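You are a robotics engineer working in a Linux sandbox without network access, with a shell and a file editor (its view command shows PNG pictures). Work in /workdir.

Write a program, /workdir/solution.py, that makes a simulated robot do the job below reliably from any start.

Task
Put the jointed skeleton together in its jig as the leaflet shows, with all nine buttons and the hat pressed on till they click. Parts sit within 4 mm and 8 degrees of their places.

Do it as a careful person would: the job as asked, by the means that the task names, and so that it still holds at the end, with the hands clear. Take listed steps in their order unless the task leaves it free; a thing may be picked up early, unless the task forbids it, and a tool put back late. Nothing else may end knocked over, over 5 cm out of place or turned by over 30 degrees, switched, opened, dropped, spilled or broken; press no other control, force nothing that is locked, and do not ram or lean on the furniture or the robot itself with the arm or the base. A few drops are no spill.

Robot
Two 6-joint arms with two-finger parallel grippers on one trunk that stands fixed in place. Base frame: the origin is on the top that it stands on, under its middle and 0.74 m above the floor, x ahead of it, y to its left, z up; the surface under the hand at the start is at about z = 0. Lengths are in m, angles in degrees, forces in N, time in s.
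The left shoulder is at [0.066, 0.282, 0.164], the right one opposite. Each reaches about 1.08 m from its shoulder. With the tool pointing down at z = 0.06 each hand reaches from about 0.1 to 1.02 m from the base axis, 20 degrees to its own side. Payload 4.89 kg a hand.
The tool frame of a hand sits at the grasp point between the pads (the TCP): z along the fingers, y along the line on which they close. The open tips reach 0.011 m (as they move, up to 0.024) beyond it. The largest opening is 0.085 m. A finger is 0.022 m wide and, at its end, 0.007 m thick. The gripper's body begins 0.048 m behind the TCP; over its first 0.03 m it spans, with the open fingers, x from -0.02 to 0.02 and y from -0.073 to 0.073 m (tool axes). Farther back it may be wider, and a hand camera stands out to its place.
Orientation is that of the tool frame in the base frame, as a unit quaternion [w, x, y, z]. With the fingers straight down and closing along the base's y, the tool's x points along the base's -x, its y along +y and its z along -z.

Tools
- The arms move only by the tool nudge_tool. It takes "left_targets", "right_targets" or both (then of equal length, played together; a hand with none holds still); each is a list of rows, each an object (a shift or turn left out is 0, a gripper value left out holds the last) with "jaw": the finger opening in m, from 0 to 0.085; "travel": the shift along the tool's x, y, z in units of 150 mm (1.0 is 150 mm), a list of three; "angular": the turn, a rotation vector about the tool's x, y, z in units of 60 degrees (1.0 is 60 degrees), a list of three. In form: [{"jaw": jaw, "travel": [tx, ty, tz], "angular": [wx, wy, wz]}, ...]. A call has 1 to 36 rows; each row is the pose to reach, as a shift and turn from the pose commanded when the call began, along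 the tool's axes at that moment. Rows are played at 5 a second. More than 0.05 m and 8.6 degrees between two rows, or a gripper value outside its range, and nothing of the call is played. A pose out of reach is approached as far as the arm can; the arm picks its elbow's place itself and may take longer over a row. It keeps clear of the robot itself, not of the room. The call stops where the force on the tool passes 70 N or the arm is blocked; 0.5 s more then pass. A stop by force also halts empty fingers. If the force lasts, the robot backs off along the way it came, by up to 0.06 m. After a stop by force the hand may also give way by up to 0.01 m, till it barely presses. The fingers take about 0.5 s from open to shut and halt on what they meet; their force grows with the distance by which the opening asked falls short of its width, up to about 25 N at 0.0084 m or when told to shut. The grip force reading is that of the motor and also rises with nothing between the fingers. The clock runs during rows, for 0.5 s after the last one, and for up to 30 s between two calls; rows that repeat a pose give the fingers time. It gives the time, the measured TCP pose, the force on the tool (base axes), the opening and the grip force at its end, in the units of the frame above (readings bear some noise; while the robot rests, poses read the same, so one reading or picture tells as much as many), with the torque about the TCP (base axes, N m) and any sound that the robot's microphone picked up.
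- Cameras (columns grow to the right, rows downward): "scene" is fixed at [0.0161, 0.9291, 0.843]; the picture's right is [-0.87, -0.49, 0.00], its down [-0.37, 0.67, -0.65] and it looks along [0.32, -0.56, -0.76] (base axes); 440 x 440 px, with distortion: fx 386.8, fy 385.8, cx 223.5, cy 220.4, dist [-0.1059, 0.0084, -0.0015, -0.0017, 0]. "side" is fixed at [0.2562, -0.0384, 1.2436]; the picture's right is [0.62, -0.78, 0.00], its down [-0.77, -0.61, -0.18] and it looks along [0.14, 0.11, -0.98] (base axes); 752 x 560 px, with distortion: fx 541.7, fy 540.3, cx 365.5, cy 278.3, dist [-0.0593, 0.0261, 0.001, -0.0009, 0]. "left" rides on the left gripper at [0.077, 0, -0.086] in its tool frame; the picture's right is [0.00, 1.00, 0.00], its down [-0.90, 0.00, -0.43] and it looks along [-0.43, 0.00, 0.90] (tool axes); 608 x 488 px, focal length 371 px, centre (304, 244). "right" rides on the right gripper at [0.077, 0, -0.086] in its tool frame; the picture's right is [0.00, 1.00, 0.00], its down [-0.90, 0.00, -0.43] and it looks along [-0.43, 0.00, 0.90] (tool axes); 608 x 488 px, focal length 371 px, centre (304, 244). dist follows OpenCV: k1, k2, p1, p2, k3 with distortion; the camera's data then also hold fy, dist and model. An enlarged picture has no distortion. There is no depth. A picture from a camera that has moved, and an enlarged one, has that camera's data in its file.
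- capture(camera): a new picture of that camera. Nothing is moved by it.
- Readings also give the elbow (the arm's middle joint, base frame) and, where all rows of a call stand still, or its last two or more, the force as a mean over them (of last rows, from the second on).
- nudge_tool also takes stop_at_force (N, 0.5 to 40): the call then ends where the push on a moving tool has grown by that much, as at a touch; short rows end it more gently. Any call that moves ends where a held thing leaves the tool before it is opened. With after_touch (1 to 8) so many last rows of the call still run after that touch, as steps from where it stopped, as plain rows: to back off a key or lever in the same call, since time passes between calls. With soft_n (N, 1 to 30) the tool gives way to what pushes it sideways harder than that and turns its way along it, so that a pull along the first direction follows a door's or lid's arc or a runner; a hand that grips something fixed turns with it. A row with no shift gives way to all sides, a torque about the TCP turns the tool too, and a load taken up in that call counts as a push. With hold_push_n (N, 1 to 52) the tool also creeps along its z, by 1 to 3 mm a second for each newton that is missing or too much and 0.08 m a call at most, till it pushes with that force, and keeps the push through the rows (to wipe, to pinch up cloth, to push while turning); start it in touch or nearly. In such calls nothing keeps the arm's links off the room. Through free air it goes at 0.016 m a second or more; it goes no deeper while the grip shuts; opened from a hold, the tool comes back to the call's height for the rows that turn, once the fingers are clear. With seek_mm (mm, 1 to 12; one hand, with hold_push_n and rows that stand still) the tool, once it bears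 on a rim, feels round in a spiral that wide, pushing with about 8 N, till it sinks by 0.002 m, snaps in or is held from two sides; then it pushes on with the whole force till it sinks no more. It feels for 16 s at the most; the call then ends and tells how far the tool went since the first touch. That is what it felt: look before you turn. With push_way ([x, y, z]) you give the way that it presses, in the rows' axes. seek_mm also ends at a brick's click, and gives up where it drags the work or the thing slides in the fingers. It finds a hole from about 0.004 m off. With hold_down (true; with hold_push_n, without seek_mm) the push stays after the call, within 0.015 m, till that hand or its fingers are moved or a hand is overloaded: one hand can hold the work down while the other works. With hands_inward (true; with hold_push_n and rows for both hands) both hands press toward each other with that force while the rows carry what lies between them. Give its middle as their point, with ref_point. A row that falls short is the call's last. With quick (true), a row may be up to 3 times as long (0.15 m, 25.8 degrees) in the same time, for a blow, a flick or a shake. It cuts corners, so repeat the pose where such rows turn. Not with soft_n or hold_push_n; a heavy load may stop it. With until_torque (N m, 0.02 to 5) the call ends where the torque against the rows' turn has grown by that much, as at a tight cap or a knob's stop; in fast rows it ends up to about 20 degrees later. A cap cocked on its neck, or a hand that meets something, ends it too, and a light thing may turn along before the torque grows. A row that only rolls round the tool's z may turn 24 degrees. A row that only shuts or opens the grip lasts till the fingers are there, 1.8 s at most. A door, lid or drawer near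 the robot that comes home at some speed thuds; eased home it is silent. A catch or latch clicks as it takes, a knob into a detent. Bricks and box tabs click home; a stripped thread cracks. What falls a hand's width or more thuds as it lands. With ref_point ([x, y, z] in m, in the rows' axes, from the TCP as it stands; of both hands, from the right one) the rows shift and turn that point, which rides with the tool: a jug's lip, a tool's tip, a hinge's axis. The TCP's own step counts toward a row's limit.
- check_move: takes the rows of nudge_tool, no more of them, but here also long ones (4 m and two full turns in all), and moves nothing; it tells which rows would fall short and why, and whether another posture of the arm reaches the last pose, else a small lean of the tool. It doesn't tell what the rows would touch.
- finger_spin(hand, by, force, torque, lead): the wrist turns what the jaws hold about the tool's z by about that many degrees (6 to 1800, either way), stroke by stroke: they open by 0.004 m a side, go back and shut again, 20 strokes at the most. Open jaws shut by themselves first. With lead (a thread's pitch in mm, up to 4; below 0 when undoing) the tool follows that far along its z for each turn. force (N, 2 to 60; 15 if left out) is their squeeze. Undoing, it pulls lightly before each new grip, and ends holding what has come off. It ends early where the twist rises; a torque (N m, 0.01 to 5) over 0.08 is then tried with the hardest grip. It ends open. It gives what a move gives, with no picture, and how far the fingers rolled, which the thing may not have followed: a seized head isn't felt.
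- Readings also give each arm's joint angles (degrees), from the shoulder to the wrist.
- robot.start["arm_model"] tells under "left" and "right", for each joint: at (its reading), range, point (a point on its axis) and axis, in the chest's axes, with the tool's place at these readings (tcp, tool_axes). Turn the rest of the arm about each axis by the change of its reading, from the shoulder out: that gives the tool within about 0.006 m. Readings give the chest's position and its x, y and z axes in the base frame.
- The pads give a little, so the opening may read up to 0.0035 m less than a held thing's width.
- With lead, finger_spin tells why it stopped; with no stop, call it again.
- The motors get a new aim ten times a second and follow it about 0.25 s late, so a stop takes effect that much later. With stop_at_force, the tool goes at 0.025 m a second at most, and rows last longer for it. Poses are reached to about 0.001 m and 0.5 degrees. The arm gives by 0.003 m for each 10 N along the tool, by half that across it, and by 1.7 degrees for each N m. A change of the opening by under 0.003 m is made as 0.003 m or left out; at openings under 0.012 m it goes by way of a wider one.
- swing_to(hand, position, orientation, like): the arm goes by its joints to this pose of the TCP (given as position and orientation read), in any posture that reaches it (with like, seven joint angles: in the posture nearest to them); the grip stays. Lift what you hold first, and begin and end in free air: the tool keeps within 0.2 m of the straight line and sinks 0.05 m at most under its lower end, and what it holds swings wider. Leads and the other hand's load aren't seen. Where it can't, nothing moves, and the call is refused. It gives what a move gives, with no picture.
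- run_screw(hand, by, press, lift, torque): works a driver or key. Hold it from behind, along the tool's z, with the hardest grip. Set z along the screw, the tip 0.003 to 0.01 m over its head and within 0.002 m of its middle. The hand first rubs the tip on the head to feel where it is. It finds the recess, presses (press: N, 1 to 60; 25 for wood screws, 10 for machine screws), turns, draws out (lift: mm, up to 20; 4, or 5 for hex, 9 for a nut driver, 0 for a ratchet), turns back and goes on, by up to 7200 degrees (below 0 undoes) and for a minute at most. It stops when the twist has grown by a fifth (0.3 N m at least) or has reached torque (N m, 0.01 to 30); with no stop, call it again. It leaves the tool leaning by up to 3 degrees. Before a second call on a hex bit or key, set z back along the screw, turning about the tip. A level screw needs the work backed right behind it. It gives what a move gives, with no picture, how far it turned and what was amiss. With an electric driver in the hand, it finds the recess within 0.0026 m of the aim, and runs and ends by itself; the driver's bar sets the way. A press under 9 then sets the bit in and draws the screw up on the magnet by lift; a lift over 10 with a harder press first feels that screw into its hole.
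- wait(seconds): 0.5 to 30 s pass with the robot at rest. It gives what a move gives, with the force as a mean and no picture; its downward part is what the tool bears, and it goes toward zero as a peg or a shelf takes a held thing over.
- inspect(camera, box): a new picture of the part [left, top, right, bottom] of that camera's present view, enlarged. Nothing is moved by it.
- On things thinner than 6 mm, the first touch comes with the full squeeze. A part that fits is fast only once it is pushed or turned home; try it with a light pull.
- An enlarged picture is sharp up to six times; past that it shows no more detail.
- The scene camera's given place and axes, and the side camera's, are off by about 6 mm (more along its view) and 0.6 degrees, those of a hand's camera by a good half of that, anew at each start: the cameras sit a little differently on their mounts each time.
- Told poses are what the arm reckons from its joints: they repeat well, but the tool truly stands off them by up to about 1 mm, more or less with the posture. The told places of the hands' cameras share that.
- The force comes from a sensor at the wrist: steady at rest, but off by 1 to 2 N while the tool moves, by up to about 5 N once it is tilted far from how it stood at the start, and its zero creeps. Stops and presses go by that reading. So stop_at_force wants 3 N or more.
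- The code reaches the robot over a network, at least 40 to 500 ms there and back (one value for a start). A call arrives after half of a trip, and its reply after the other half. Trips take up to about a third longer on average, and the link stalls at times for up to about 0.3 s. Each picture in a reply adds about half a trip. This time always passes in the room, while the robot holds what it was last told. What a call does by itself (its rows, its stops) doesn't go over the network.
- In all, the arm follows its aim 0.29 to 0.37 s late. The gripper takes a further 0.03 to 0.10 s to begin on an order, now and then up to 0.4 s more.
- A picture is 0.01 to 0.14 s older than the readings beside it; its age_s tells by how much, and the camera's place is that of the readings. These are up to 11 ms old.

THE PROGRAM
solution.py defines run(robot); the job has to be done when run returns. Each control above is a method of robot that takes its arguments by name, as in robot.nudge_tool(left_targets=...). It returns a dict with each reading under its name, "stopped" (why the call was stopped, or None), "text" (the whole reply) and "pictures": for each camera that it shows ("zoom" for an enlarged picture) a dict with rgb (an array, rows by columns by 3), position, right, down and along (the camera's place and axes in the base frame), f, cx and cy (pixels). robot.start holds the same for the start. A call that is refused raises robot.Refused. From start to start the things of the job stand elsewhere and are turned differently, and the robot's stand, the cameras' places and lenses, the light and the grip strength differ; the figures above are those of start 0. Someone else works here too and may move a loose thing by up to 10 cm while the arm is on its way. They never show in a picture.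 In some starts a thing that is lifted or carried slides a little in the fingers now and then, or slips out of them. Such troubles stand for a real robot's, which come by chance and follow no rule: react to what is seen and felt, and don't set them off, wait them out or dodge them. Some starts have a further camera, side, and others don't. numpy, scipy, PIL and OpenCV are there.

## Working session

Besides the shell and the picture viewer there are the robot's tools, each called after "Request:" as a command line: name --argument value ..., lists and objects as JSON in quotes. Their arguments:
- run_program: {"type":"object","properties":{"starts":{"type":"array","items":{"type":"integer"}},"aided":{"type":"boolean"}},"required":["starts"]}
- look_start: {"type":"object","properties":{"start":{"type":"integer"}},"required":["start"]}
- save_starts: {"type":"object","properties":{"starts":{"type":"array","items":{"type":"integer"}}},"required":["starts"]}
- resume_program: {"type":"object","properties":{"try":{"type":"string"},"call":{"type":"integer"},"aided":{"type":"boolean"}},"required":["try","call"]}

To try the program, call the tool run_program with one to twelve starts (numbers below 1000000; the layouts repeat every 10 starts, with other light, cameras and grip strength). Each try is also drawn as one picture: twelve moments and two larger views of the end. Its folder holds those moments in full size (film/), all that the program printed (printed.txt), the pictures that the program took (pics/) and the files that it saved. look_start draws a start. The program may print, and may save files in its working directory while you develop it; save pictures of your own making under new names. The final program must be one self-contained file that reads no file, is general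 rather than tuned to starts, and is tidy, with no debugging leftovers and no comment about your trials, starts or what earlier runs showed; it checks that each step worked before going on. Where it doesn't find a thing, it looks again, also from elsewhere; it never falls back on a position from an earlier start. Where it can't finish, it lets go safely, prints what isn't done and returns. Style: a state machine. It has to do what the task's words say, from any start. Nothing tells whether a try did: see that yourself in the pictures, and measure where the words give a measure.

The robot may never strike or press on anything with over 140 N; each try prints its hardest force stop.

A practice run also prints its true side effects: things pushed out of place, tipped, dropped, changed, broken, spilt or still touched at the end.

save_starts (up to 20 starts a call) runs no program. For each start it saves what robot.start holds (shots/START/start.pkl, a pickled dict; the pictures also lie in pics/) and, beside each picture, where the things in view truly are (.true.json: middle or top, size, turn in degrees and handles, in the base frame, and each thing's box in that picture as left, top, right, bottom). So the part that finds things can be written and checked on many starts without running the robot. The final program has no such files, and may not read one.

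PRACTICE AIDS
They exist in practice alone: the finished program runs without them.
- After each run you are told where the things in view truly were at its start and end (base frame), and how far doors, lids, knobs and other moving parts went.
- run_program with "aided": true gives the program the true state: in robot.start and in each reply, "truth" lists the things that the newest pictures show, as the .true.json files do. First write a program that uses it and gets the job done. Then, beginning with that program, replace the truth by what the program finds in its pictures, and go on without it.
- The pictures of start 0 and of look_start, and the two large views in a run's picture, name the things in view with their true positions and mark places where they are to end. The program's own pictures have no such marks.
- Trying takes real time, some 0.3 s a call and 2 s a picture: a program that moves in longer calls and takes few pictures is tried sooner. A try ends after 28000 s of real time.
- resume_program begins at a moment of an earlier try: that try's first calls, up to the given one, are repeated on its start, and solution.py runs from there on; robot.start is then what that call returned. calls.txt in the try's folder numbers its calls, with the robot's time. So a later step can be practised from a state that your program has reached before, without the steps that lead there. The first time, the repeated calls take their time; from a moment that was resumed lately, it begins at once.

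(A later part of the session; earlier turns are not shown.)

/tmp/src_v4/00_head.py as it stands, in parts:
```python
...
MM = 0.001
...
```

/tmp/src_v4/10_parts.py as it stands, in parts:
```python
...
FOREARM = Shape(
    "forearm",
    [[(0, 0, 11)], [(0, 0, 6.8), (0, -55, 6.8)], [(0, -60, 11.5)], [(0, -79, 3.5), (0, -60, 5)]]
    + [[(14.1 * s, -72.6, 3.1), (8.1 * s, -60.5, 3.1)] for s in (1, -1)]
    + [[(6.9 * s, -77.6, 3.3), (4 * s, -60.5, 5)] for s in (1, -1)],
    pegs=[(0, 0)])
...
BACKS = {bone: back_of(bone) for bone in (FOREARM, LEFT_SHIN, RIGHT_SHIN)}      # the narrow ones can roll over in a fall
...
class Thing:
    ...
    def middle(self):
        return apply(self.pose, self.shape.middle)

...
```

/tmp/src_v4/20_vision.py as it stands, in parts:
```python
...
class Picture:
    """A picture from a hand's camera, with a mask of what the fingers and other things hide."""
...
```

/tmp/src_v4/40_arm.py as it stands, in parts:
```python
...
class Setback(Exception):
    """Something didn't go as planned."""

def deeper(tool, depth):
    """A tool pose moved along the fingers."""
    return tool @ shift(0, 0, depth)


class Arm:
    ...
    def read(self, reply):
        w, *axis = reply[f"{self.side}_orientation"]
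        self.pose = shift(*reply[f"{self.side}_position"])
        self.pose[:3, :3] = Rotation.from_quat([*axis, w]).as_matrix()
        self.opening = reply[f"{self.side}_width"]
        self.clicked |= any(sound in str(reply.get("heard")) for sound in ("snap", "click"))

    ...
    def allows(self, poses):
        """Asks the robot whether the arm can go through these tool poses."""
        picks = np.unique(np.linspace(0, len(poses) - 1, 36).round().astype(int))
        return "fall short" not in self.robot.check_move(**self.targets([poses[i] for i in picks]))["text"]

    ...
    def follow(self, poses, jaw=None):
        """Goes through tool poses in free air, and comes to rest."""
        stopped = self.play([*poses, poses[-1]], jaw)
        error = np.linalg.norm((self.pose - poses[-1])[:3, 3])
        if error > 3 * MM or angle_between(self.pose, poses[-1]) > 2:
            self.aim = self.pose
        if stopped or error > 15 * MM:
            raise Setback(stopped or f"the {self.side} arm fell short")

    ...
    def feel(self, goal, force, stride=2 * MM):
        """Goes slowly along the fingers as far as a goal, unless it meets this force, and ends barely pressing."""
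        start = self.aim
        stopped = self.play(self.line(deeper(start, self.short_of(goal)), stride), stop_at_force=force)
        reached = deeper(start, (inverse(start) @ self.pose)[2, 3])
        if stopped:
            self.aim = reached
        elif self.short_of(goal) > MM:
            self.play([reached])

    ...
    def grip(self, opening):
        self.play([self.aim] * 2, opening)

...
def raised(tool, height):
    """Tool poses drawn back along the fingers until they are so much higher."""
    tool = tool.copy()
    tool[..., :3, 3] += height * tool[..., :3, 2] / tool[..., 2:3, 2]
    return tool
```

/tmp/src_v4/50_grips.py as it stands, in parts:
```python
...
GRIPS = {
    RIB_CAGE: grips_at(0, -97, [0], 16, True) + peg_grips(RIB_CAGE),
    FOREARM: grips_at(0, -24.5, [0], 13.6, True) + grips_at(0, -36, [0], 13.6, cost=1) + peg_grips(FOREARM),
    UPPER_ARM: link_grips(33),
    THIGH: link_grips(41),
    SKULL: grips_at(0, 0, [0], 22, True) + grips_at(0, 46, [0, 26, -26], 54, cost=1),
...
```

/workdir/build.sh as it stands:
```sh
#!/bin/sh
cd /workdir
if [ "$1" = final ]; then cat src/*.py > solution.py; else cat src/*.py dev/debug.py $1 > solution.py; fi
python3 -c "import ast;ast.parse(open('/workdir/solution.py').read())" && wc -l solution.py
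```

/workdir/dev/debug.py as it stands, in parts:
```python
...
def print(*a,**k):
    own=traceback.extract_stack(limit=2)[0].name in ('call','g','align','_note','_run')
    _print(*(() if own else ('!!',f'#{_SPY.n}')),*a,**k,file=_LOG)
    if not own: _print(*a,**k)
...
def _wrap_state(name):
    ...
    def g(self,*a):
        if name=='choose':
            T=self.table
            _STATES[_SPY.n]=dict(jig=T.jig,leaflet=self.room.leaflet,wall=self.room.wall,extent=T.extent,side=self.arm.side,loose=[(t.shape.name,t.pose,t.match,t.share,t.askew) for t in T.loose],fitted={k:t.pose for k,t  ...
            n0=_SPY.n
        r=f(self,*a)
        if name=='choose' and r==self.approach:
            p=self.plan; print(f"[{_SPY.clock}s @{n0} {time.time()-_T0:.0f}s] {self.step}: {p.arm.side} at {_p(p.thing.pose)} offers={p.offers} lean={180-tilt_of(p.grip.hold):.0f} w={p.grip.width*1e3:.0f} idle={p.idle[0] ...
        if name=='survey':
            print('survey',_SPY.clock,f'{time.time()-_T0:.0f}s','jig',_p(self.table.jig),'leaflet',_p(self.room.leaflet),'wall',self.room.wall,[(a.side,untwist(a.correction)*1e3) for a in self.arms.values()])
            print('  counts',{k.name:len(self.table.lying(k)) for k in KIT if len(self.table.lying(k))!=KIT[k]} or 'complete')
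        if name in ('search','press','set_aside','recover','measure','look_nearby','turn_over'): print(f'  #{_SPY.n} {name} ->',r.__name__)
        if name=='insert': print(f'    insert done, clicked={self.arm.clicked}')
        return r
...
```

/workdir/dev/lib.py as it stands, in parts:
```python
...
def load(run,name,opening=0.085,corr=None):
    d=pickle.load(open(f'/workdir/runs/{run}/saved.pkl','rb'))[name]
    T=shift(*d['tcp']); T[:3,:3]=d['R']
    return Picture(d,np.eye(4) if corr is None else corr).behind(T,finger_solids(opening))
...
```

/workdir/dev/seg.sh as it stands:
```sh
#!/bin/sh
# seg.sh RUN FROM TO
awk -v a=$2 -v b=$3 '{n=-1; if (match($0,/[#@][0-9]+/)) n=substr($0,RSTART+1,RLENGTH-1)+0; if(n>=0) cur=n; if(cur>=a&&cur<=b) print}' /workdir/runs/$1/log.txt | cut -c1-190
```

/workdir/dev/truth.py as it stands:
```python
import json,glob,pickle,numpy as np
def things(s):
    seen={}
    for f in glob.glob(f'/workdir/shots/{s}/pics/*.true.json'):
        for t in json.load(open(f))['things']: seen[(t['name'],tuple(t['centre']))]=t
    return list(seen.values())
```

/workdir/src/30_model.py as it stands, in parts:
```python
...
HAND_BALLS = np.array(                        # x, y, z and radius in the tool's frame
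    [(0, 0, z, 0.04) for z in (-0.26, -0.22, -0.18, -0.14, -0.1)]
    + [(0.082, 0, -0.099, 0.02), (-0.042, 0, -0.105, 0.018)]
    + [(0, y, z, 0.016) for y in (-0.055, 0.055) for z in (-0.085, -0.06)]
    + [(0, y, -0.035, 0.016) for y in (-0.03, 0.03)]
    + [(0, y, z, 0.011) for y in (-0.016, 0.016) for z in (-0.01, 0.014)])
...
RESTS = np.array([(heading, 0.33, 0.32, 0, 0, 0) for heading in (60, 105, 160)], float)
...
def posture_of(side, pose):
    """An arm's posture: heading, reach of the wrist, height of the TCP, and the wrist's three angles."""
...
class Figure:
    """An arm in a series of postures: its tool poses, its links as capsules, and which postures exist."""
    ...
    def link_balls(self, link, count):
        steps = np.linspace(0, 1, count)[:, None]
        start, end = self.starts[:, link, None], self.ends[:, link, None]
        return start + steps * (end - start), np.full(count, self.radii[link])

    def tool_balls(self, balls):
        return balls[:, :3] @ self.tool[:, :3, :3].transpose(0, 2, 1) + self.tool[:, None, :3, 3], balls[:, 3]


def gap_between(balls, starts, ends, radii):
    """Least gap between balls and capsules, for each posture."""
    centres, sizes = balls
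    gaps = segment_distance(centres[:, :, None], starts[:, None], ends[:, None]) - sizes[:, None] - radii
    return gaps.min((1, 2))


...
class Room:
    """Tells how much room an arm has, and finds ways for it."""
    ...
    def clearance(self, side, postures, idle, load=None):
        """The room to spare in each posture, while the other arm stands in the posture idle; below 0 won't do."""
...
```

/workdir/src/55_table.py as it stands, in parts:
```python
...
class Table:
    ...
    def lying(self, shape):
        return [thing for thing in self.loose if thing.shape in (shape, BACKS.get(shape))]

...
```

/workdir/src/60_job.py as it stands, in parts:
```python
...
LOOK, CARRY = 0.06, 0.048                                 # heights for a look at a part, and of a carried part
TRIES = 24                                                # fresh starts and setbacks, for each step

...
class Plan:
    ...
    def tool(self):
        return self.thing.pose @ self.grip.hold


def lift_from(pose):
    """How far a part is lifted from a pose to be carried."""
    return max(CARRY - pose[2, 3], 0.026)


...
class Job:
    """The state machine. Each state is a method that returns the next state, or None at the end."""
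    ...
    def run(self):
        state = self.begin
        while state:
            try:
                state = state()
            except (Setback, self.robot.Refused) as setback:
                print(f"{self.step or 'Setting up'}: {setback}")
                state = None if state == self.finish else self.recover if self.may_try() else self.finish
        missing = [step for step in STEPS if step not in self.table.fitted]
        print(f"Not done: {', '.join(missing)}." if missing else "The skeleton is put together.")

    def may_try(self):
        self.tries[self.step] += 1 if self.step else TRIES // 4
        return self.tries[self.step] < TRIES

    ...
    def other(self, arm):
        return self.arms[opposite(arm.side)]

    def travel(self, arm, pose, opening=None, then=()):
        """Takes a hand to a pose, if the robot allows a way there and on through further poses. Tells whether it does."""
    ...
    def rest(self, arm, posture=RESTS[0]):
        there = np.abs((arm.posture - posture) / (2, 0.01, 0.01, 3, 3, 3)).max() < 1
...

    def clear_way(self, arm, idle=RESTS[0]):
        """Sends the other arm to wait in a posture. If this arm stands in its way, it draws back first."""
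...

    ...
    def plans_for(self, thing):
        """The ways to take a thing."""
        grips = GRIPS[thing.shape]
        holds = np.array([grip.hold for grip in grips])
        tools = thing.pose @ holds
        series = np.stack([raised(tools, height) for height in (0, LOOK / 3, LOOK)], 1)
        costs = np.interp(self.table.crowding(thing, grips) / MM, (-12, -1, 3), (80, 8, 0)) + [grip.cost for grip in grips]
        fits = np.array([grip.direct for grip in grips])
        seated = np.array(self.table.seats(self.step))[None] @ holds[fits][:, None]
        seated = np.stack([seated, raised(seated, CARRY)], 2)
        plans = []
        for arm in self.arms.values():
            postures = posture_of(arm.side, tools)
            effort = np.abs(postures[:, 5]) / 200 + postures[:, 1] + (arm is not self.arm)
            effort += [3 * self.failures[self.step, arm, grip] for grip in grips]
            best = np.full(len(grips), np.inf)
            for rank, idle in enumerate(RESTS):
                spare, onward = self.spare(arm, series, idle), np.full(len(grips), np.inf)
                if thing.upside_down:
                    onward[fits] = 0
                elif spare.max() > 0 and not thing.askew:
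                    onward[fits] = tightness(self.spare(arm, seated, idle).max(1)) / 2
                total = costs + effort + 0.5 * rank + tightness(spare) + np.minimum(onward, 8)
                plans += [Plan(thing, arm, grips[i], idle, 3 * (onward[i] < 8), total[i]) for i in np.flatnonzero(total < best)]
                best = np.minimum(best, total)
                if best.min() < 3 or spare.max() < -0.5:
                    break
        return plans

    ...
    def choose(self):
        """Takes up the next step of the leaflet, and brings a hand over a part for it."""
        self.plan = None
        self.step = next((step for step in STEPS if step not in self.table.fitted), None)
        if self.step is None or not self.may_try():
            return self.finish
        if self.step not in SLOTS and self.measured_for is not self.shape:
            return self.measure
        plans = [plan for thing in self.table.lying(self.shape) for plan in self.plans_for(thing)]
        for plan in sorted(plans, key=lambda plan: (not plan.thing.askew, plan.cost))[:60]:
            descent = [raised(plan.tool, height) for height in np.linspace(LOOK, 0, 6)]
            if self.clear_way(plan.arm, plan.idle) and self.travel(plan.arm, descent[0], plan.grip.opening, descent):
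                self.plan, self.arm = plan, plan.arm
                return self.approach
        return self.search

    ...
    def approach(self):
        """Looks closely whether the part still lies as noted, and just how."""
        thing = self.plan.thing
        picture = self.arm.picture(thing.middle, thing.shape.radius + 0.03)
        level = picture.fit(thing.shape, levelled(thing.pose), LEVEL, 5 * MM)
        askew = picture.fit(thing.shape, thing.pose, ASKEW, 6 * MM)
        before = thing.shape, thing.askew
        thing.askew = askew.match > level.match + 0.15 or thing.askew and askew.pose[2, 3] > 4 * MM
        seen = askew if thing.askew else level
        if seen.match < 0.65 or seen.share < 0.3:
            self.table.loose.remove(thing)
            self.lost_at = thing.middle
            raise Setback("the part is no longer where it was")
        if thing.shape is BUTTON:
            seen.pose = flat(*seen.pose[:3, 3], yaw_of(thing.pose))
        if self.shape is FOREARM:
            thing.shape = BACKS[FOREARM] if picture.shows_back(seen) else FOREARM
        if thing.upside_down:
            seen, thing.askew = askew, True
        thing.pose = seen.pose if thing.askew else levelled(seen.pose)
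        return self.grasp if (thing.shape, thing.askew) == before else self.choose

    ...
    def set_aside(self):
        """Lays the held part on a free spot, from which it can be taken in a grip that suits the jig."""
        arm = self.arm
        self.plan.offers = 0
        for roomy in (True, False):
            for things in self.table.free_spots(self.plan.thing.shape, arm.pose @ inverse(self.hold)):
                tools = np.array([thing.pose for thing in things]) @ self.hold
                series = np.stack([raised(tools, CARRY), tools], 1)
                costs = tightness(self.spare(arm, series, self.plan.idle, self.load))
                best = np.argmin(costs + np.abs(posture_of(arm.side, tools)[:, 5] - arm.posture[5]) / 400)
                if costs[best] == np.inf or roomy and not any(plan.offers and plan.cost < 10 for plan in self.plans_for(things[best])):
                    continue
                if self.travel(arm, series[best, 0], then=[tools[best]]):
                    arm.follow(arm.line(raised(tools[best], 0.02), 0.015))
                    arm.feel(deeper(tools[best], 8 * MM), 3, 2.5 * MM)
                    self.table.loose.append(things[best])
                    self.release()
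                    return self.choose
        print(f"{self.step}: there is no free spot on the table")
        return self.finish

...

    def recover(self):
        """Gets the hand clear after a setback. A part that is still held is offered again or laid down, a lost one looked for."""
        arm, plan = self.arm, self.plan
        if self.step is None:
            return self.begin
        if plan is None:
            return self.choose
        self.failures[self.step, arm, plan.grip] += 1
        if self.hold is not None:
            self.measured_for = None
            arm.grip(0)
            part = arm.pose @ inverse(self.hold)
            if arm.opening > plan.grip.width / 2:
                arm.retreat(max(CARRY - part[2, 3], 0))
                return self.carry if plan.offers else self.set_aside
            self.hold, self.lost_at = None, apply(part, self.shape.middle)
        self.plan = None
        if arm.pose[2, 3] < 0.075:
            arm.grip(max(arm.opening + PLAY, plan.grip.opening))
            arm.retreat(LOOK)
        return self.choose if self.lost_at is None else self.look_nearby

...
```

```bash
cd /workdir; head -75 runs/028_start50/log.txt | cut -c1-200
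```

```text
[224.5s @99 99s] left forearm: right at (297.7,-209.8,0.1 y125.4 t0.0) offers=3 lean=0 w=14 idle=60.0 cost=0.4
    pic#104 approach/forearm: d=[ 0.21 -1.25 -0.25] rot=[ 0.   -0.    0.03] match=0.92 share=0.83
    pic#104 approach/forearm: d=[ 0.6  -1.22 -1.11] rot=[0.18 0.44 0.04] match=0.92 share=0.83
[226.0s @104 101s] left forearm: right at (297.8,-211.1,1.4 y125.4 t0.5) offers=0 lean=0 w=14 idle=60.0 cost=8.4 ASKEW
    pic#107 approach/back of the forearm: d=[-0.54  0.14 -0.17] rot=[ 0.   -0.   -0.02] match=0.94 share=0.81
    pic#107 approach/back of the forearm: d=[-0.12  0.14  0.12] rot=[-0.17  0.04 -0.01] match=0.95 share=0.80
    #109 r n=7 [6] -> p=[ 318.7 -196.8   24.5] F=[0.1, -0.7, 0.0] w=0.02  STOP
       short 1.1 side [0.51 0.55]
    #115 r n=12 [3] -> p=[ 285.7 -213.4   33.3] F=[0.0, -0.1, 1.0] w=0.0135  STOP
       short 8.3 side [0.28 0.3 ]
  #117 set_aside -> choose
[257.9s @117 121s] left forearm: left at (261.9,-230.0,14.3 y125.4 t10.0) offers=3 lean=45 w=14 idle=160.0 cost=7.8
    pic#124 approach/back of the forearm: d=[ 0.98 -0.82 -1.03] rot=[-0.12 -0.   -0.17] match=0.94 share=1.00
    pic#124 approach/back of the forearm: d=[ 2.7  -0.79  5.15] rot=[-0.09 -5.54 -0.17] match=0.60 share=1.00
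    #125 check: 16 rows: right hand would fall short: row 11, 12, 13, 14, 15, 16 (row 11: the arm would meet the other arm; short by 0.022 m and 4.0 degrees; another posture o
    #126 check: 17 rows: right hand would fall short: row 12, 13, 14, 15, 16, 17 (row 12: the arm would meet the other arm; short by 0.022 m and 4.0 degrees; another posture o
    #127 check: 17 rows: right hand would fall short: row 12, 13, 14, 15, 16, 17 (row 12: the arm would meet the other arm; short by 0.022 m and 4.0 degrees; another posture o
    #128 check: 18 rows: right hand would fall short: row 13, 14, 15, 16, 17, 18 (row 13: the arm would meet the other arm; short by 0.022 m and 4.0 degrees; another posture o
    #129 check: 17 rows: right hand would fall short: row 12, 13, 14, 15, 16, 17 (row 12: the arm would meet the other arm; short by 0.028 m and 5.0 degrees; another posture o
    #130 check: 17 rows: right hand would fall short: row 12, 13, 14, 15, 16, 17 (row 12: the arm would meet the other arm; short by 0.028 m and 5.0 degrees; another posture o
    #131 check: 18 rows: right hand would fall short: row 13, 14, 15, 16, 17, 18 (row 13: the arm would meet the other arm; short by 0.028 m and 5.0 degrees; another posture o
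    #132 check: 21 rows: right hand would fall short: row 15, 16, 17, 18, 19, 20, 21 (row 15: the arm would meet the other arm; short by 0.014 m and 2.0 degrees; another postu
    #133 check: 21 rows: right hand would fall short: row 15, 16, 17, 18, 19, 20, 21 (row 15: the arm would meet the other arm; short by 0.014 m and 2.0 degrees; another postu
    #134 check: 22 rows: right hand would fall short: row 16, 17, 18, 19, 20, 21, 22 (row 16: the arm would meet the other arm; short by 0.014 m and 2.0 degrees; another postu
    #135 check: 17 rows: right hand would fall short: row 11, 12, 13, 14, 15, 16, 17 (row 11: the arm would meet the other arm; short by 0.022 m and 4.0 degrees; another postu
    #136 check: 17 rows: right hand would fall short: row 11, 12, 13, 14, 15, 16, 17 (row 11: the arm would meet the other arm; short by 0.022 m and 4.0 degrees; another postu
[281.3s @124 137s] left forearm: left at (263.3,-230.1,5.0 y125.6 t4.5) offers=0 lean=0 w=14 idle=60.0 cost=9.1 ASKEW
    pic#145 approach/back of the forearm: d=[-1.14 -0.23 -0.19] rot=[-0.01  0.   -0.06] match=0.92 share=0.97
    pic#145 approach/back of the forearm: d=[-1.1  -0.23  0.99] rot=[ 0.05  5.   -0.07] match=0.93 share=0.97
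    #147 l n=7 [6] -> p=[ 282.5 -216.4   23.7] F=[0.3, 0.4, 0.4] w=0.0205  
       short 0.2 side [ 0.11 -0.25]
    #153 l n=12 [3] -> p=[ 255.1 -214.6   33.9] F=[0.3, 0.3, 1.4] w=0.0135  STOP
       short 9.4 side [ 0.38 -0.91]
  #155 set_aside -> choose
[306.5s @155 154s] left forearm: left at (232.0,-230.1,14.3 y125.6 t10.0) offers=3 lean=45 w=14 idle=105.0 cost=6.3
    pic#161 approach/back of the forearm: d=[ 3.02 -1.05 -2.32] rot=[-0.13  0.   -0.18] match=0.95 share=1.00
    pic#161 approach/back of the forearm: d=[ 3.91 -1.08  4.27] rot=[ 0.11 -4.7  -0.6 ] match=0.42 share=1.00
[320.6s @161 163s] left forearm: right at (232.3,-231.5,5.6 y126.0 t5.3) offers=0 lean=0 w=14 idle=60.0 cost=9.4 ASKEW
    pic#168 approach/back of the forearm: d=[2.48 0.86 0.01] rot=[-0.04  0.    0.42] match=0.96 share=0.80
    pic#168 approach/back of the forearm: d=[3.21 0.86 1.42] rot=[-0.39 -4.76  0.42] match=0.97 share=0.80
    #173 r n=7 [6] -> p=[ 249.5 -217.6   24.3] F=[0.5, -0.5, 0.2] w=0.0205  STOP
       short 0.8 side [ 0.15 -0.18]
    #179 r n=12 [3] -> p=[ 223.3 -214.9   33.5] F=[0.9, 0.2, 0.6] w=0.0135  STOP
       short 8.3 side [-2.19  0.14]
  #181 set_aside -> choose
[353.4s @181 184s] left forearm: left at (201.8,-229.9,14.3 y125.3 t10.0) offers=3 lean=45 w=14 idle=105.0 cost=8.3
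    pic#188 approach/back of the forearm: d=[ 3.69 -0.36 -2.48] rot=[-0.2   0.01 -0.29] match=0.96 share=1.00
    pic#188 approach/back of the forearm: d=[ 0.97 -0.21  7.36] rot=[ 1.77 -2.56 -2.81] match=0.40 share=1.00
    #189 check: 7 rows: right hand would fall short: row 4, 5, 6, 7 (row 4: the arm would meet the other arm; short by 0.016 m and 3.0 degrees; another posture of the arm rea
    #190 check: 8 rows: right hand would fall short: row 5, 6, 7, 8 (row 5: the arm would meet the other arm; short by 0.016 m and 3.0 degrees; another posture of the arm rea
    #191 check: 8 rows: right hand would fall short: row 5, 6, 7, 8 (row 5: the arm would meet the other arm; short by 0.016 m and 3.0 degrees; another posture of the arm rea
    #192 check: 8 rows: right hand would fall short: row 5, 6, 7, 8 (row 5: the arm would meet the other arm; short by 0.018 m and 3.0 degrees; another posture of the arm rea
    #193 check: 8 rows: right hand would fall short: row 5, 6, 7, 8 (row 5: the arm would meet the other arm; short by 0.018 m and 3.0 degrees; another posture of the arm rea
    #194 check: 9 rows: right hand would fall short: row 6, 7, 8, 9 (row 6: the arm would meet the other arm; short by 0.019 m and 3.0 degrees; another posture of the arm rea
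    #195 check: 11 rows: right hand would fall short: row 7, 8, 9, 10, 11 (row 7: the arm would meet the other arm; short by 0.005 m and 1.0 degrees; another posture of the ar
    #196 check: 11 rows: right hand would fall short: row 7, 8, 9, 10, 11 (row 7: the arm would meet the other arm; short by 0.005 m and 1.0 degrees; another posture of the ar
    #197 check: 10 rows: right hand would fall short: row 7, 8, 9, 10 (row 7: the arm would meet the other arm; short by 0.031 m and 5.0 degrees; another posture of the arm re
    #198 check: 12 rows: right hand would fall short: row 8, 9, 10, 11, 12 (row 8: the arm would meet the other arm; short by 0.005 m and 1.0 degrees; another posture of the a
    #199 check: 8 rows: right hand would fall short: row 4, 5, 6, 7, 8 (row 4: the arm would meet the other arm; short by 0.016 m and 3.0 degrees; another posture of the arm 
    #200 check: 8 rows: right hand would fall short: row 4, 5, 6, 7, 8 (row 4: the arm would meet the other arm; short by 0.016 m and 3.0 degrees; another posture of the arm 
[373.6s @188 199s] left forearm: left at (205.4,-228.8,6.1 y126.5 t8.1) offers=0 lean=0 w=14 idle=60.0 cost=9.0 ASKEW
    pic#209 approach/back of the forearm: d=[-6.52 -0.08  0.35] rot=[ 0.1  -0.05  0.79] match=0.91 share=0.97
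    pic#209 approach/back of the forearm: d=[-6.6   0.01  0.7 ] rot=[3.4  7.84 0.62] match=0.92 share=0.97
    #210 left hand out of reach, approached as far as the arm can: row 3 (row 3: the arm would meet the other arm; short by 0.004 m and 1.0 degrees)
    #211 left hand out of reach, approached as far as the arm can: row 1 (row 1: the arm would meet the other arm; short by 0.004 m and 1.0 degrees)
    #212 left hand out of reach, approached as far as the arm can: row 1 (row 1: the arm would meet the other arm; short by 0.004 m and 1.0 degrees)
    #213 left hand out of reach, approached as far as the arm can: row 1 (row 1: the arm would meet the other arm; short by 0.004 m and 1.0 degrees)
    #214 l n=9 [6] -> p=[ 221.2 -216.6   23.9] F=[0.5, 0.3, 0.8] w=0.0205  
       short 0.2 side [-1.46  0.11]
    #216 left hand out of reach, approached as far as the arm can: row 3 (row 3: the arm would meet the other arm; short by 0.014 m and 0.0 degrees)
!! #216 left forearm: the left arm fell short
    #218 left hand out of reach, approached as far as the arm can: row 1 (row 1: the arm would meet the other arm; short by 0.013 m and 0.0 degrees)
!! #218 left forearm: the left arm fell short
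    #220 left hand out of reach, approached as far as the arm can: row 1 (row 1: the arm would meet the other arm; short by 0.013 m and 0.0 degrees)
!! #220 left forearm: the left arm fell short
```

```bash
cd /workdir; cat > /tmp/a.py <<'EOF'
exec(open('/workdir/dev/lib.py').read())
L=pickle.load(open('/workdir/runs/028_start50/log.pkl','rb'))
e=[p for p in L['pics'] if p['n']==209][0]; T=e['pose'].copy(); print(T[:3,3])
R=Room(); S=L['states'][188]; R.leaflet=S['leaflet']; R.wall=S['wall']
for xy,z in ((T[:2,3],0.084),((0.2212,-0.2166),0.024),((0.2212,-0.2166),0.045),((0.2212,-0.2166),0.06)):
    U=T.copy(); U[:2,3]=xy; U[2,3]=z
    P=posture_of('left',U[None]); arm=Figure('left',P); other=Figure('right',RESTS[0])
    out={}
    for name,b in [('hand',arm.tool_balls(HAND_BALLS))]+[(k,arm.link_balls(k,9)) for k in range(3,9)]:
        g=[float(gap_between(b,other.starts[:,j:j+1],other.ends[:,j:j+1],other.radii[j:j+1])[0]) for j in range(9)]
        out[name]=(int(np.argmin(g)),round(min(g)*1e3))
    print(z,P.round(2),out,R.clearance('left',P,RESTS[0]))
EOF
python3 /tmp/a.py; for r in runs/022_*; do echo $r $(grep -c "check: " $r/log.txt) $(grep -c "out of reach" $r/log.txt); done; grep -h "check: \|out of reach" runs/022_*/log.txt | sed 's/.*(row [0-9]*: //; s/; short.*//' | sort | uniq -c
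```

```text
[ 0.231  -0.2043  0.0879]
0.084 [[-6.015e+01  6.100e-01  8.000e-02 -4.230e+00 -6.740e+00 -8.364e+01]] {'hand': (2, 47), 3: (4, 279), 4: (4, 256), 5: (3, 221), 6: (3, 106), 7: (3, 64), 8: (2, 21)} [0.02931679]
0.024 [[-6.151e+01  6.200e-01  2.000e-02 -4.390e+00 -6.630e+00 -8.227e+01]] {'hand': (2, 39), 3: (4, 245), 4: (4, 222), 5: (3, 218), 6: (3, 110), 7: (3, 58), 8: (2, 15)} [0.01885518]
0.045 [[-6.151e+01  6.200e-01  4.000e-02 -4.390e+00 -6.630e+00 -8.227e+01]] {'hand': (2, 35), 3: (4, 255), 4: (4, 233), 5: (3, 214), 6: (3, 104), 7: (3, 54), 8: (2, 12)} [0.01730506]
0.06 [[-6.151e+01  6.200e-01  6.000e-02 -4.390e+00 -6.630e+00 -8.227e+01]] {'hand': (2, 35), 3: (4, 263), 4: (4, 240), 5: (3, 211), 6: (3, 100), 7: (3, 52), 8: (2, 10)} [0.01700251]
runs/022_start50 0 0
runs/022_start51 38 0
runs/022_start52 0 0
runs/022_start63 24 0
runs/022_start64 0 0
runs/022_start65 0 0
runs/022_start66 0 0
runs/022_start67 0 0
runs/022_start68 0 0
runs/022_start69 0 0
     20 the arm would meet the other arm
     42 the arm would meet the robot's body
```

```bash
cd /workdir; python3 - <<'EOF'
p='src/40_arm.py'; s=open(p).read()
s=s.replace('''def deeper(tool''','''class Cramped(Setback):
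    """An arm fell short of a pose, since it keeps clear of the robot itself."""


def deeper(tool''')
s=s.replace('''        if stopped or error > 15 * MM:
            raise Setback(stopped or f"the {self.side} arm fell short")''','''        if stopped:
            raise Setback(stopped)
        if error > 15 * MM:
            raise Cramped(f"the {self.side} arm fell short")''')
open(p,'w').write(s)
p='src/60_job.py'; s=open(p).read()
s=s.replace('''                state = None if state == self.finish else self.recover if self.may_try() else self.finish
''','''                if state == self.finish:
                    break
                state = self.finish if not self.may_try() else self.make_room if isinstance(setback, Cramped) else self.recover
''')
s=s.replace('''    def recover(self):''','''    def make_room(self):
        """Sends the other arm as far out of the way as it goes."""
        if self.rest(self.other(self.arm), RESTS[-1]) and self.plan:
            self.plan.idle = RESTS[-1]
        return self.recover

    def recover(self):''')
s=s.replace('''            descent = [raised(plan.tool, height) for height in np.linspace(LOOK, 0, 6)]
            if self.clear_way(plan.arm, plan.idle) and self.travel(plan.arm, descent[0], plan.grip.opening, descent):''','''            if self.clear_way(plan.arm, plan.idle) and self.travel(plan.arm, plan.descent[0], plan.grip.opening, plan.descent):''')
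s=s.replace('''        return self.thing.pose @ self.grip.hold

''','''        return self.thing.pose @ self.grip.hold

    @property
    def descent(self):
        return [raised(self.tool, height) for height in np.linspace(LOOK, 0, 6)]

''')
s=s.replace('''        return self.grasp if (thing.shape, thing.askew) == before else self.choose''','''        return self.grasp if (thing.shape, thing.askew) == before and self.arm.allows(self.plan.descent) else self.choose''')
s=s.replace("not any(plan.offers and plan.cost < 10 for plan in self.plans_for(things[best]))","not any(plan.cost < DETOUR for plan in self.plans_for(things[best]))")
s=s.replace("np.minimum(onward, 8)","np.minimum(onward, DETOUR)").replace("3 * (onward[i] < 8)","3 * (onward[i] < DETOUR)")
s=s.replace("TRIES = 24 ","DETOUR = 8                                                # the cost of setting a part aside to take it anew\nTRIES = 24 ")
open(p,'w').write(s)
p='dev/debug.py'; s=open(p).read()
s=s.replace("'look_nearby','turn_over')","'look_nearby','turn_over','make_room')")
open(p,'w').write(s)
EOF
(timeout 550 python3 dev/t_plan.py known 2>&1 | grep -v "put together" | cut -c1-230)
python3 dev/mkresume.py 022_start50 97; cat >> /tmp/resume.py <<'EOF'
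def _EXTRA(job):
    global STEPS
    STEPS={k:v for k,v in STEPS.items() if k in ('rib cage','left forearm','right forearm')}
    real=Picture.shows_back; Picture.shows_back=lambda s,t: True
    to=Job.turn_over; B=BACKS[FOREARM]; allg=GRIPS[B]; GRIPS[B]=[g for g in allg if g.direct]
    def turn_over(self):
        Picture.shows_back=real; GRIPS[B]=allg; return to(self)
    Job.turn_over=turn_over
    return job.choose
EOF
./build.sh /tmp/resume.py
```

```text
    17s rows 1125 high 0.08 right forearm@[0.14 0.62]l l15 c11*; right knee button@[ 0.09 -0.32]l l15 c26*; hat@[ 0.16 -0.33]l l0 c10
    12s rows 1038 high 0.08 skull@[ 0.17 -0.1 ]r l0 c9*
    15s rows 1179 high 0.08 left shin@[0.22 0.47]l l30 c12*; right hip button@[ 0.18 -0.36]l l0 c11; left knee button@[0.66 0.3 ]l l30 c14*; right knee button@[ 0.15 -0.36]l l15 c26*
    11s rows 971 high 0.2 right forearm@[ 0.58 -0.16]l l0 c10; left shin@[0.24 0.56]l l15 c11*
    13s rows 1169 high 0.08 rib cage@[0.24 0.46]l l30 c11*; right upper arm@[ 0.28 -0.44]r l15 c11*; right knee button@[ 0.65 -0.15]r l15 c11*
    11s rows 1024 high 0.2 right knee button@[ 0.13 -0.31]r l30 c12*
    10s rows 1018 high 0.08 left knee button@[0.2  0.39]r l0 c10; right knee button@[0.68 0.37]l l30 c13*; hat@[ 0.17 -0.32]l l0 c11
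    11s rows 1030 high 0.08 left shin@[0.22 0.52]l l15 c10*; right knee button@[0.17 0.38]l l45 c20*
    10s rows 957 high 0.08 left shin@[0.67 0.35]l l15 c11*
    13s rows 1126 high 0.08 right forearm@[0.14 0.62]l l15 c11*; right knee button@[ 0.09 -0.32]l l15 c27*; hat@[ 0.16 -0.33]l l0 c10
    10s rows 1037 high 0.08 skull@[ 0.17 -0.1 ]r l0 c9*
    10s rows 974 high 0.2 right forearm@[ 0.58 -0.16]l l0 c9; left shin@[0.24 0.56]l l15 c11*
1583 solution.py
```

Request:
resume_program --try "022_start50" --call 97

```text
start 50: the program ran to its end; ended at 466 s after 127 calls; force stops 0; side effects: none; picture: runs/029_start50/film.png
truly, at the start (base frame, m): rib cage middle [0.269, 0.396, 0.011], turned -6.0 degrees; forearm bone middle [0.138, 0.618, 0.011], turned 120.0 degrees; shin bone middle [0.584, 0.629, 0.011], turned -100.0 degrees; forearm bone middle [0.328, -0.19, 0.011], turned 125.0 degrees; shin bone middle [0.445, -0.187, 0.011], turned -165.0 degrees; skull middle [0.105, -0.23, 0.007], turned -104.0 degrees; upper arm bone middle [0.34, 0.672, 0.004], turned 147.0 degrees; thigh bone middle [0.605, 0.53, 0.004], turned 122.0 degrees; upper arm bone middle [0.666, -0.343, 0.004], turned 1.0 degrees; thigh bone middle [0.639, -0.139, 0.004], turned -11.0 degrees; orange button middle [0.39, 0.371, 0.006], turned 164.0 degrees; orange button middle [0.427, 0.415, 0.006], turned 71.0 degrees; orange button middle [0.592, 0.46, 0.006], turned 11.0 degrees; orange button middle [0.449, 0.513, 0.006], turned -9.0 degrees; orange button middle [0.472, -0.414, 0.006], turned -11.0 degrees; orange button middle [0.272, -0.347, 0.006], turned -72.0 degrees
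truly, at the end (base frame, m): rib cage middle [0.345, 0.128, 0.02], turned 0.0 degrees; forearm bone middle [0.138, 0.618, 0.011], turned 120.0 degrees; shin bone middle [0.584, 0.629, 0.011], turned -100.0 degrees; forearm bone middle [0.328, -0.19, 0.011], turned 125.0 degrees; shin bone middle [0.445, -0.187, 0.011], turned -165.0 degrees; skull middle [0.105, -0.23, 0.007], turned -104.0 degrees; upper arm bone middle [0.34, 0.672, 0.004], turned 147.0 degrees; thigh bone middle [0.605, 0.53, 0.004], turned 122.0 degrees; upper arm bone middle [0.666, -0.343, 0.004], turned 1.0 degrees; thigh bone middle [0.639, -0.139, 0.004], turned -11.0 degrees; orange button middle [0.39, 0.371, 0.006], turned 164.0 degrees; orange button middle [0.427, 0.415, 0.006], turned 71.0 degrees; orange button middle [0.592, 0.46, 0.006], turned 11.0 degrees; orange button middle [0.449, 0.513, 0.006], turned -9.0 degrees; orange button middle [0.472, -0.414, 0.006], turned -11.0 degrees; orange button middle [0.272, -0.347, 0.006], turned -72.0 degrees
left forearm: no part for it is found within reach
Not done: left forearm, right forearm.
```

```bash
cd /workdir; head -40 runs/029_start50/log.txt | cut -c1-200; python3 - <<'EOF'
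import pickle
L=pickle.load(open('/workdir/runs/029_start50/log.pkl','rb')); print([(p['n'],p['side'][0]) for p in L['pics']][:14])
EOF
```

```text
[224.5s @99 5s] left forearm: right at (297.7,-209.8,0.1 y125.4 t0.0) offers=3 lean=0 w=14 idle=60.0 cost=0.4
    pic#104 approach/forearm: d=[ 0.25 -1.05 -0.18] rot=[-0.   -0.    0.01] match=0.92 share=0.82
    pic#104 approach/forearm: d=[ 0.49 -1.04 -0.66] rot=[-0.12  0.24  0.02] match=0.93 share=0.82
[231.3s @104 9s] left forearm: left at (105.3,599.0,0.2 y120.4 t0.0) offers=0 lean=15 w=14 idle=60.0 cost=11.0
    pic#109 approach/forearm: d=[-1.19 -0.33 -0.71] rot=[ 0.02 -0.   -0.07] match=0.94 share=0.83
    pic#109 approach/forearm: d=[-0.96 -0.34 -1.18] rot=[ 0.12  0.38 -0.06] match=0.95 share=0.83
!! #222 left forearm: no part for it is found within reach
  #222 search -> finish
!! #224 Not done: left forearm, right forearm.
END clock 466.3 calls 224 pics 57 243s
[(104, 'r'), (109, 'l'), (113, 'l'), (117, 'l'), (120, 'l'), (121, 'l'), (124, 'l'), (128, 'l'), (129, 'l'), (130, 'l'), (131, 'l'), (132, 'l'), (135, 'l'), (136, 'l')]
```

```bash
cd /workdir; python3 dev/mkresume.py 022_start50 97; cat >> /tmp/resume.py <<'EOF'
def _EXTRA(job):
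    global STEPS, pivot_on_end
    STEPS={k:v for k,v in STEPS.items() if k in ('rib cage','left forearm')}
    real=Picture.shows_back; Picture.shows_back=lambda s,t: True
    to=Job.turn_over; B=BACKS[FOREARM]; allg=GRIPS[B]; GRIPS[B]=[replace(g,direct=True) for g in allg if -0.6<g.hold[1,2]<-0.4 and g.hold[2,0]<0]
    pv=pivot_on_end; pivot_on_end=lambda b,a: pv(b,83)
    def turn_over(self):
        global pivot_on_end
        Picture.shows_back=real; GRIPS[B]=allg; r=to(self); pivot_on_end=pv; return r
    Job.turn_over=turn_over
    job.table.loose.remove(max(job.table.lying(FOREARM),key=lambda t:t.middle[1]))
    return job.choose
EOF
./build.sh /tmp/resume.py
```

```text
1586 solution.py
```

Request:
resume_program --try "022_start50" --call 97

```text
start 50: the program ran to its end; ended at 361 s after 84 calls; force stops 0; side effects: none; picture: runs/030_start50/film.png
truly, at the start (base frame, m): rib cage middle [0.269, 0.396, 0.011], turned -6.0 degrees; forearm bone middle [0.138, 0.618, 0.011], turned 120.0 degrees; shin bone middle [0.584, 0.629, 0.011], turned -100.0 degrees; forearm bone middle [0.328, -0.19, 0.011], turned 125.0 degrees; shin bone middle [0.445, -0.187, 0.011], turned -165.0 degrees; skull middle [0.105, -0.23, 0.007], turned -104.0 degrees; upper arm bone middle [0.34, 0.672, 0.004], turned 147.0 degrees; thigh bone middle [0.605, 0.53, 0.004], turned 122.0 degrees; upper arm bone middle [0.666, -0.343, 0.004], turned 1.0 degrees; thigh bone middle [0.639, -0.139, 0.004], turned -11.0 degrees; orange button middle [0.39, 0.371, 0.006], turned 164.0 degrees; orange button middle [0.427, 0.415, 0.006], turned 71.0 degrees; orange button middle [0.592, 0.46, 0.006], turned 11.0 degrees; orange button middle [0.449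, 0.513, 0.006], turned -9.0 degrees; orange button middle [0.472, -0.414, 0.006], turned -11.0 degrees; orange button middle [0.272, -0.347, 0.006], turned -72.0 degrees
truly, at the end (base frame, m): rib cage middle [0.345, 0.128, 0.02], turned 0.0 degrees; forearm bone middle [0.138, 0.618, 0.011], turned 120.0 degrees; shin bone middle [0.584, 0.629, 0.011], turned -100.0 degrees; forearm bone middle [0.245, 0.092, 0.02], turned -8.0 degrees; shin bone middle [0.445, -0.187, 0.011], turned -165.0 degrees; skull middle [0.105, -0.23, 0.007], turned -104.0 degrees; upper arm bone middle [0.34, 0.672, 0.004], turned 147.0 degrees; thigh bone middle [0.605, 0.53, 0.004], turned 122.0 degrees; upper arm bone middle [0.666, -0.343, 0.004], turned 1.0 degrees; thigh bone middle [0.639, -0.139, 0.004], turned -11.0 degrees; orange button middle [0.39, 0.371, 0.006], turned 164.0 degrees; orange button middle [0.427, 0.415, 0.006], turned 71.0 degrees; orange button middle [0.592, 0.46, 0.006], turned 11.0 degrees; orange button middle [0.449, 0.513, 0.006], turned -9.0 degrees; orange button middle [0.472, -0.414, 0.006], turned -11.0 degrees; orange button middle [0.571, -0.234, 0.006], turned 41.0 degrees
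The skeleton is put together.
```

```bash
cd /workdir; head -60 runs/030_start50/log.txt | cut -c1-200
```

```text
[224.4s @99 5s] left forearm: right at (297.7,-209.8,0.1 y125.4 t0.0) offers=3 lean=0 w=14 idle=60.0 cost=0.4
    pic#104 approach/forearm: d=[ 0.27 -1.06 -0.18] rot=[-0.   -0.    0.01] match=0.93 share=0.82
    pic#104 approach/forearm: d=[ 0.54 -1.05 -0.75] rot=[-0.06  0.29  0.02] match=0.93 share=0.82
[240.9s @104 13s] left forearm: left at (297.8,-210.9,1.0 y125.4 t0.3) offers=3 lean=30 w=14 idle=160.0 cost=6.2 ASKEW
    pic#111 approach/back of the forearm: d=[ 0.39 -0.68 -0.5 ] rot=[-0.11  0.   -0.19] match=0.96 share=1.00
    pic#111 approach/back of the forearm: d=[ 1.23 -0.69 -0.82] rot=[-0.15 -0.06 -0.18] match=0.96 share=1.00
    #114 l n=8 [6] -> p=[ 314.5 -200.2   26. ] F=[-0.1, -1.2, -0.1] w=0.0205  
       short 0.0 side [-0.02  0.13]
    #120 l n=20 [3] -> p=[ 271.9 -223.1   61. ] F=[3.3, -0.5, 4.0] w=0.0135  STOP
  #122 turn_over -> look_nearby
  #127 look_nearby -> choose
[286.3s @127 43s] left forearm: right at (318.9,-193.6,15.1 y-57.9 t9.8) offers=0 lean=0 w=14 idle=60.0 cost=9.3 ASKEW
    pic#133 approach/forearm: d=[-2.61  0.57  0.1 ] rot=[ 0.   -0.01  0.02] match=0.45 share=1.00
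    pic#133 approach/forearm: d=[-0.15  0.45  0.24] rot=[-0.36  0.56  0.25] match=0.95 share=1.00
[297.9s @133 50s] left forearm: left at (318.8,-193.2,14.6 y-58.1 t9.3) offers=3 lean=45 w=14 idle=60.0 cost=6.7 ASKEW
    pic#139 approach/back of the forearm: d=[-0.2  -0.01  0.27] rot=[-0.35 -0.01 -0.49] match=0.24 share=1.00
    pic#139 approach/back of the forearm: d=[ 2.28  0.56 -1.7 ] rot=[-0.11  0.69 -0.22] match=0.95 share=1.00
    #145 l n=9 [6] -> p=[ 303.9 -203.4   35.6] F=[2.2, -0.2, 3.2] w=0.0205  
       short -0.3 side [0.09 0.38]
    #152 l n=20 [3] -> p=[ 312.1 -215.2   57.6] F=[3.9, -0.3, 3.8] w=0.0135  
    #153 l n=2 [3] -> p=[ 312.1 -215.2   57.4] F=[2.8, -0.5, 4.3] w=0.0135  STOP
  #155 turn_over -> look_nearby
  #158 look_nearby -> choose
[335.8s @158 76s] left forearm: left at (350.1,-183.1,-0.0 y-52.4 t0.0) offers=3 lean=0 w=14 idle=60.0 cost=1.1
    pic#162 approach/forearm: d=[-0.15  0.63 -0.38] rot=[ 0.   -0.    0.02] match=0.93 share=0.85
    pic#162 approach/forearm: d=[ 0.38  0.62 -1.5 ] rot=[0.18 0.49 0.01] match=0.94 share=0.84
    #168 l n=5 [6] -> p=[ 330.8 -198.7   24.6] F=[0.3, 0.7, 0.6] w=0.0205  
       short -0.7 side [0.15 0.11]
    pic#173 fit_or_askew/forearm: d=[ 0.43 -0.31  0.06] rot=[ 0.04  0.34 -0.19] match=0.99 share=0.29
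    pic#173 fit_or_askew/forearm: d=[ 0.53 -0.28 -0.13] rot=[ 0.54  0.46 -0.22] match=1.00 share=0.29
    pic#173 sight/assembly: d=[0.23 0.51 0.11] rot=[ 0.    0.04 -0.25] match=0.97 share=0.31
    #175 l n=7 [7] -> p=[246.4 102.6  33.9] F=[0.2, -0.4, 1.0] w=0.0135  STOP
       short 2.5 side [-0.03  0.25]
    pic#178 check/assembly: d=[0.04 0.58 0.03] rot=[ 0.03  0.04 -0.24] match=0.96 share=0.36
    pic#178 check/forearm: d=[ 0.6  -0.33 -1.66] rot=[-0.12  0.48 -0.13] match=0.97 share=0.79
    pic#178 check/forearm: d=[-0.18 -0.3  -0.07] rot=[-0.   -0.01 -0.12] match=0.97 share=0.79
!! #181 The skeleton is put together.
END clock 361.2 calls 181 pics 9 92s
```

```bash
cd /workdir; sh dev/seg.sh 022_start69 270 312 | grep -v "short" | cut -c1-170; python3 dev/mkresume.py 022_start69 309; ./build.sh /tmp/resume.py
```

```text
    pic#271 sight/upper arm: d=[-0.49  0.73 -0.3 ] rot=[0.01 0.19 0.1 ] match=0.97 share=0.40
    pic#271 sight/upper arm: d=[-0.04  0.74 -1.08] rot=[0.06 0.66 0.07] match=0.97 share=0.40
    pic#271 sight/assembly: d=[ 0.49  0.41 -0.07] rot=[-0.02  0.03  0.21] match=0.98 share=0.30
    #276 l n=10 [7] -> p=[415.2 100.7  41.8] F=[-0.4, 0.5, 3.6] w=0.0137  
    pic#280 check/assembly: d=[0.36 0.45 0.16] rot=[-0.02 -0.02  0.23] match=0.98 share=0.40
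    pic#280 check/upper arm: d=[ 0.58  0.45 -1.53] rot=[ 0.61  0.81 -0.05] match=0.94 share=1.00
    pic#280 check/upper arm: d=[ 0.01  0.45 -0.02] rot=[ 0.   -0.   -0.04] match=0.94 share=1.00
[564.9s @280 637s] left thigh: left at (389.1,-367.6,0.0 y97.3 t0.0) offers=3 lean=0 w=14 idle=60.0 cost=1.2
    pic#283 approach/thigh: d=[-0.87  0.6   0.08] rot=[0.   0.01 0.27] match=1.00 share=1.00
    pic#283 approach/thigh: d=[-0.6   0.6  -0.95] rot=[-0.    0.77  0.26] match=1.00 share=1.00
    #288 l n=5 [6] -> p=[ 389.6 -366.2   24.8] F=[-0.2, 0.3, 0.0] w=0.0208  
    pic#293 sight/thigh: d=[ 0.48 -0.49  0.71] rot=[0.1  0.34 0.24] match=0.93 share=0.42
    pic#293 sight/thigh: d=[-0.01 -0.44  1.66] rot=[ 1.61 -0.24  0.21] match=0.93 share=0.43
    pic#293 sight/assembly: d=[-0.58 -0.02  0.14] rot=[-0.09 -0.08  0.33] match=0.96 share=0.28
    #295 l n=10 [7] -> p=[305.2 -21.4  51.8] F=[-0.4, -1.3, -0.5] w=0.0137  STOP
!! #295 left thigh: the part doesn't go down on its seat
  #297 recover -> carry
    pic#300 sight/thigh: d=[ 0.59 -0.15  0.43] rot=[ 0.   -0.32  0.32] match=0.69 share=0.43
    pic#300 sight/thigh: d=[-0.3   0.09  0.7 ] rot=[ 0.09 -4.85 -0.26] match=0.81 share=0.43
!! #300 left thigh: the part doesn't lie right in the fingers
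  #302 recover -> set_aside
    #307 l n=12 [3] -> p=[ 320.2 -269.9   31.1] F=[-0.5, 0.3, 0.1] w=0.0137  STOP
  #309 set_aside -> choose
1574 solution.py
```

Request:
resume_program --try "022_start69" --call 309

```text
start 69: the program ran to its end; ended at 1254 s after 432 calls; force stops 0; side effects: none; picture: runs/031_start69/film.png
truly, at the start (base frame, m): rib cage middle [0.272, 0.412, 0.011], turned -13.0 degrees; forearm bone middle [0.513, 0.17, 0.011], turned 17.0 degrees; shin bone middle [0.67, 0.352, 0.011], turned -157.0 degrees; forearm bone middle [0.599, -0.349, 0.011], turned -35.0 degrees; shin bone middle [0.654, -0.463, 0.011], turned -72.0 degrees; skull middle [0.392, -0.211, 0.007], turned -89.0 degrees; upper arm bone middle [0.581, 0.41, 0.004], turned 35.0 degrees; thigh bone middle [0.561, 0.327, 0.004], turned 87.0 degrees; upper arm bone middle [0.291, -0.284, 0.004], turned 162.0 degrees; thigh bone middle [0.39, -0.367, 0.004], turned 97.0 degrees; orange button middle [0.49, 0.423, 0.006], turned -22.0 degrees; orange button middle [0.427, 0.34, 0.006], turned -67.0 degrees; orange button middle [0.612, 0.487, 0.006], turned 78.0 degrees; orange button middle [0.467, 0.481, 0.006], turned -135.0 degrees; orange button middle [0.174, -0.242, 0.006], turned 5.0 degrees; orange button middle [0.454, -0.297, 0.006], turned 4.0 degrees
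truly, at the end (base frame, m): rib cage middle [0.345, 0.078, 0.02], turned 0.0 degrees; forearm bone middle [0.244, 0.042, 0.02], turned -8.0 degrees; shin bone middle [0.285, -0.095, 0.02], turned 7.0 degrees; forearm bone middle [0.448, 0.043, 0.02], turned 14.0 degrees; shin bone middle [0.403, -0.096, 0.02], turned -6.0 degrees; skull middle [0.346, 0.176, 0.024], turned -2.0 degrees; upper arm bone middle [0.415, 0.1, 0.021], turned 48.0 degrees; thigh bone middle [0.385, -0.022, 0.021], turned -163.0 degrees; upper arm bone middle [0.274, 0.1, 0.021], turned 132.0 degrees; thigh bone middle [0.304, -0.022, 0.021], turned -18.0 degrees; orange button middle [0.391, 0.122, 0.031], turned -51.0 degrees; orange button middle [0.345, 0.144, 0.031], turned -91.0 degrees; orange button middle [0.249, 0.078, 0.031], turned 22.0 degrees; orange button middle [0.299, 0.122, 0.031], turned 167.0 degrees; orange button middle [0.292, -0.061, 0.031], turned 21.0 degrees; orange button middle [0.317, 0.017, 0.031], turned 4.0 degrees
right thigh: the part doesn't go down on its seat
right thigh: the part doesn't lie right in the fingers
skull: the part doesn't lie right in the fingers
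skull: the part doesn't go down on its seat
The skeleton is put together.
```

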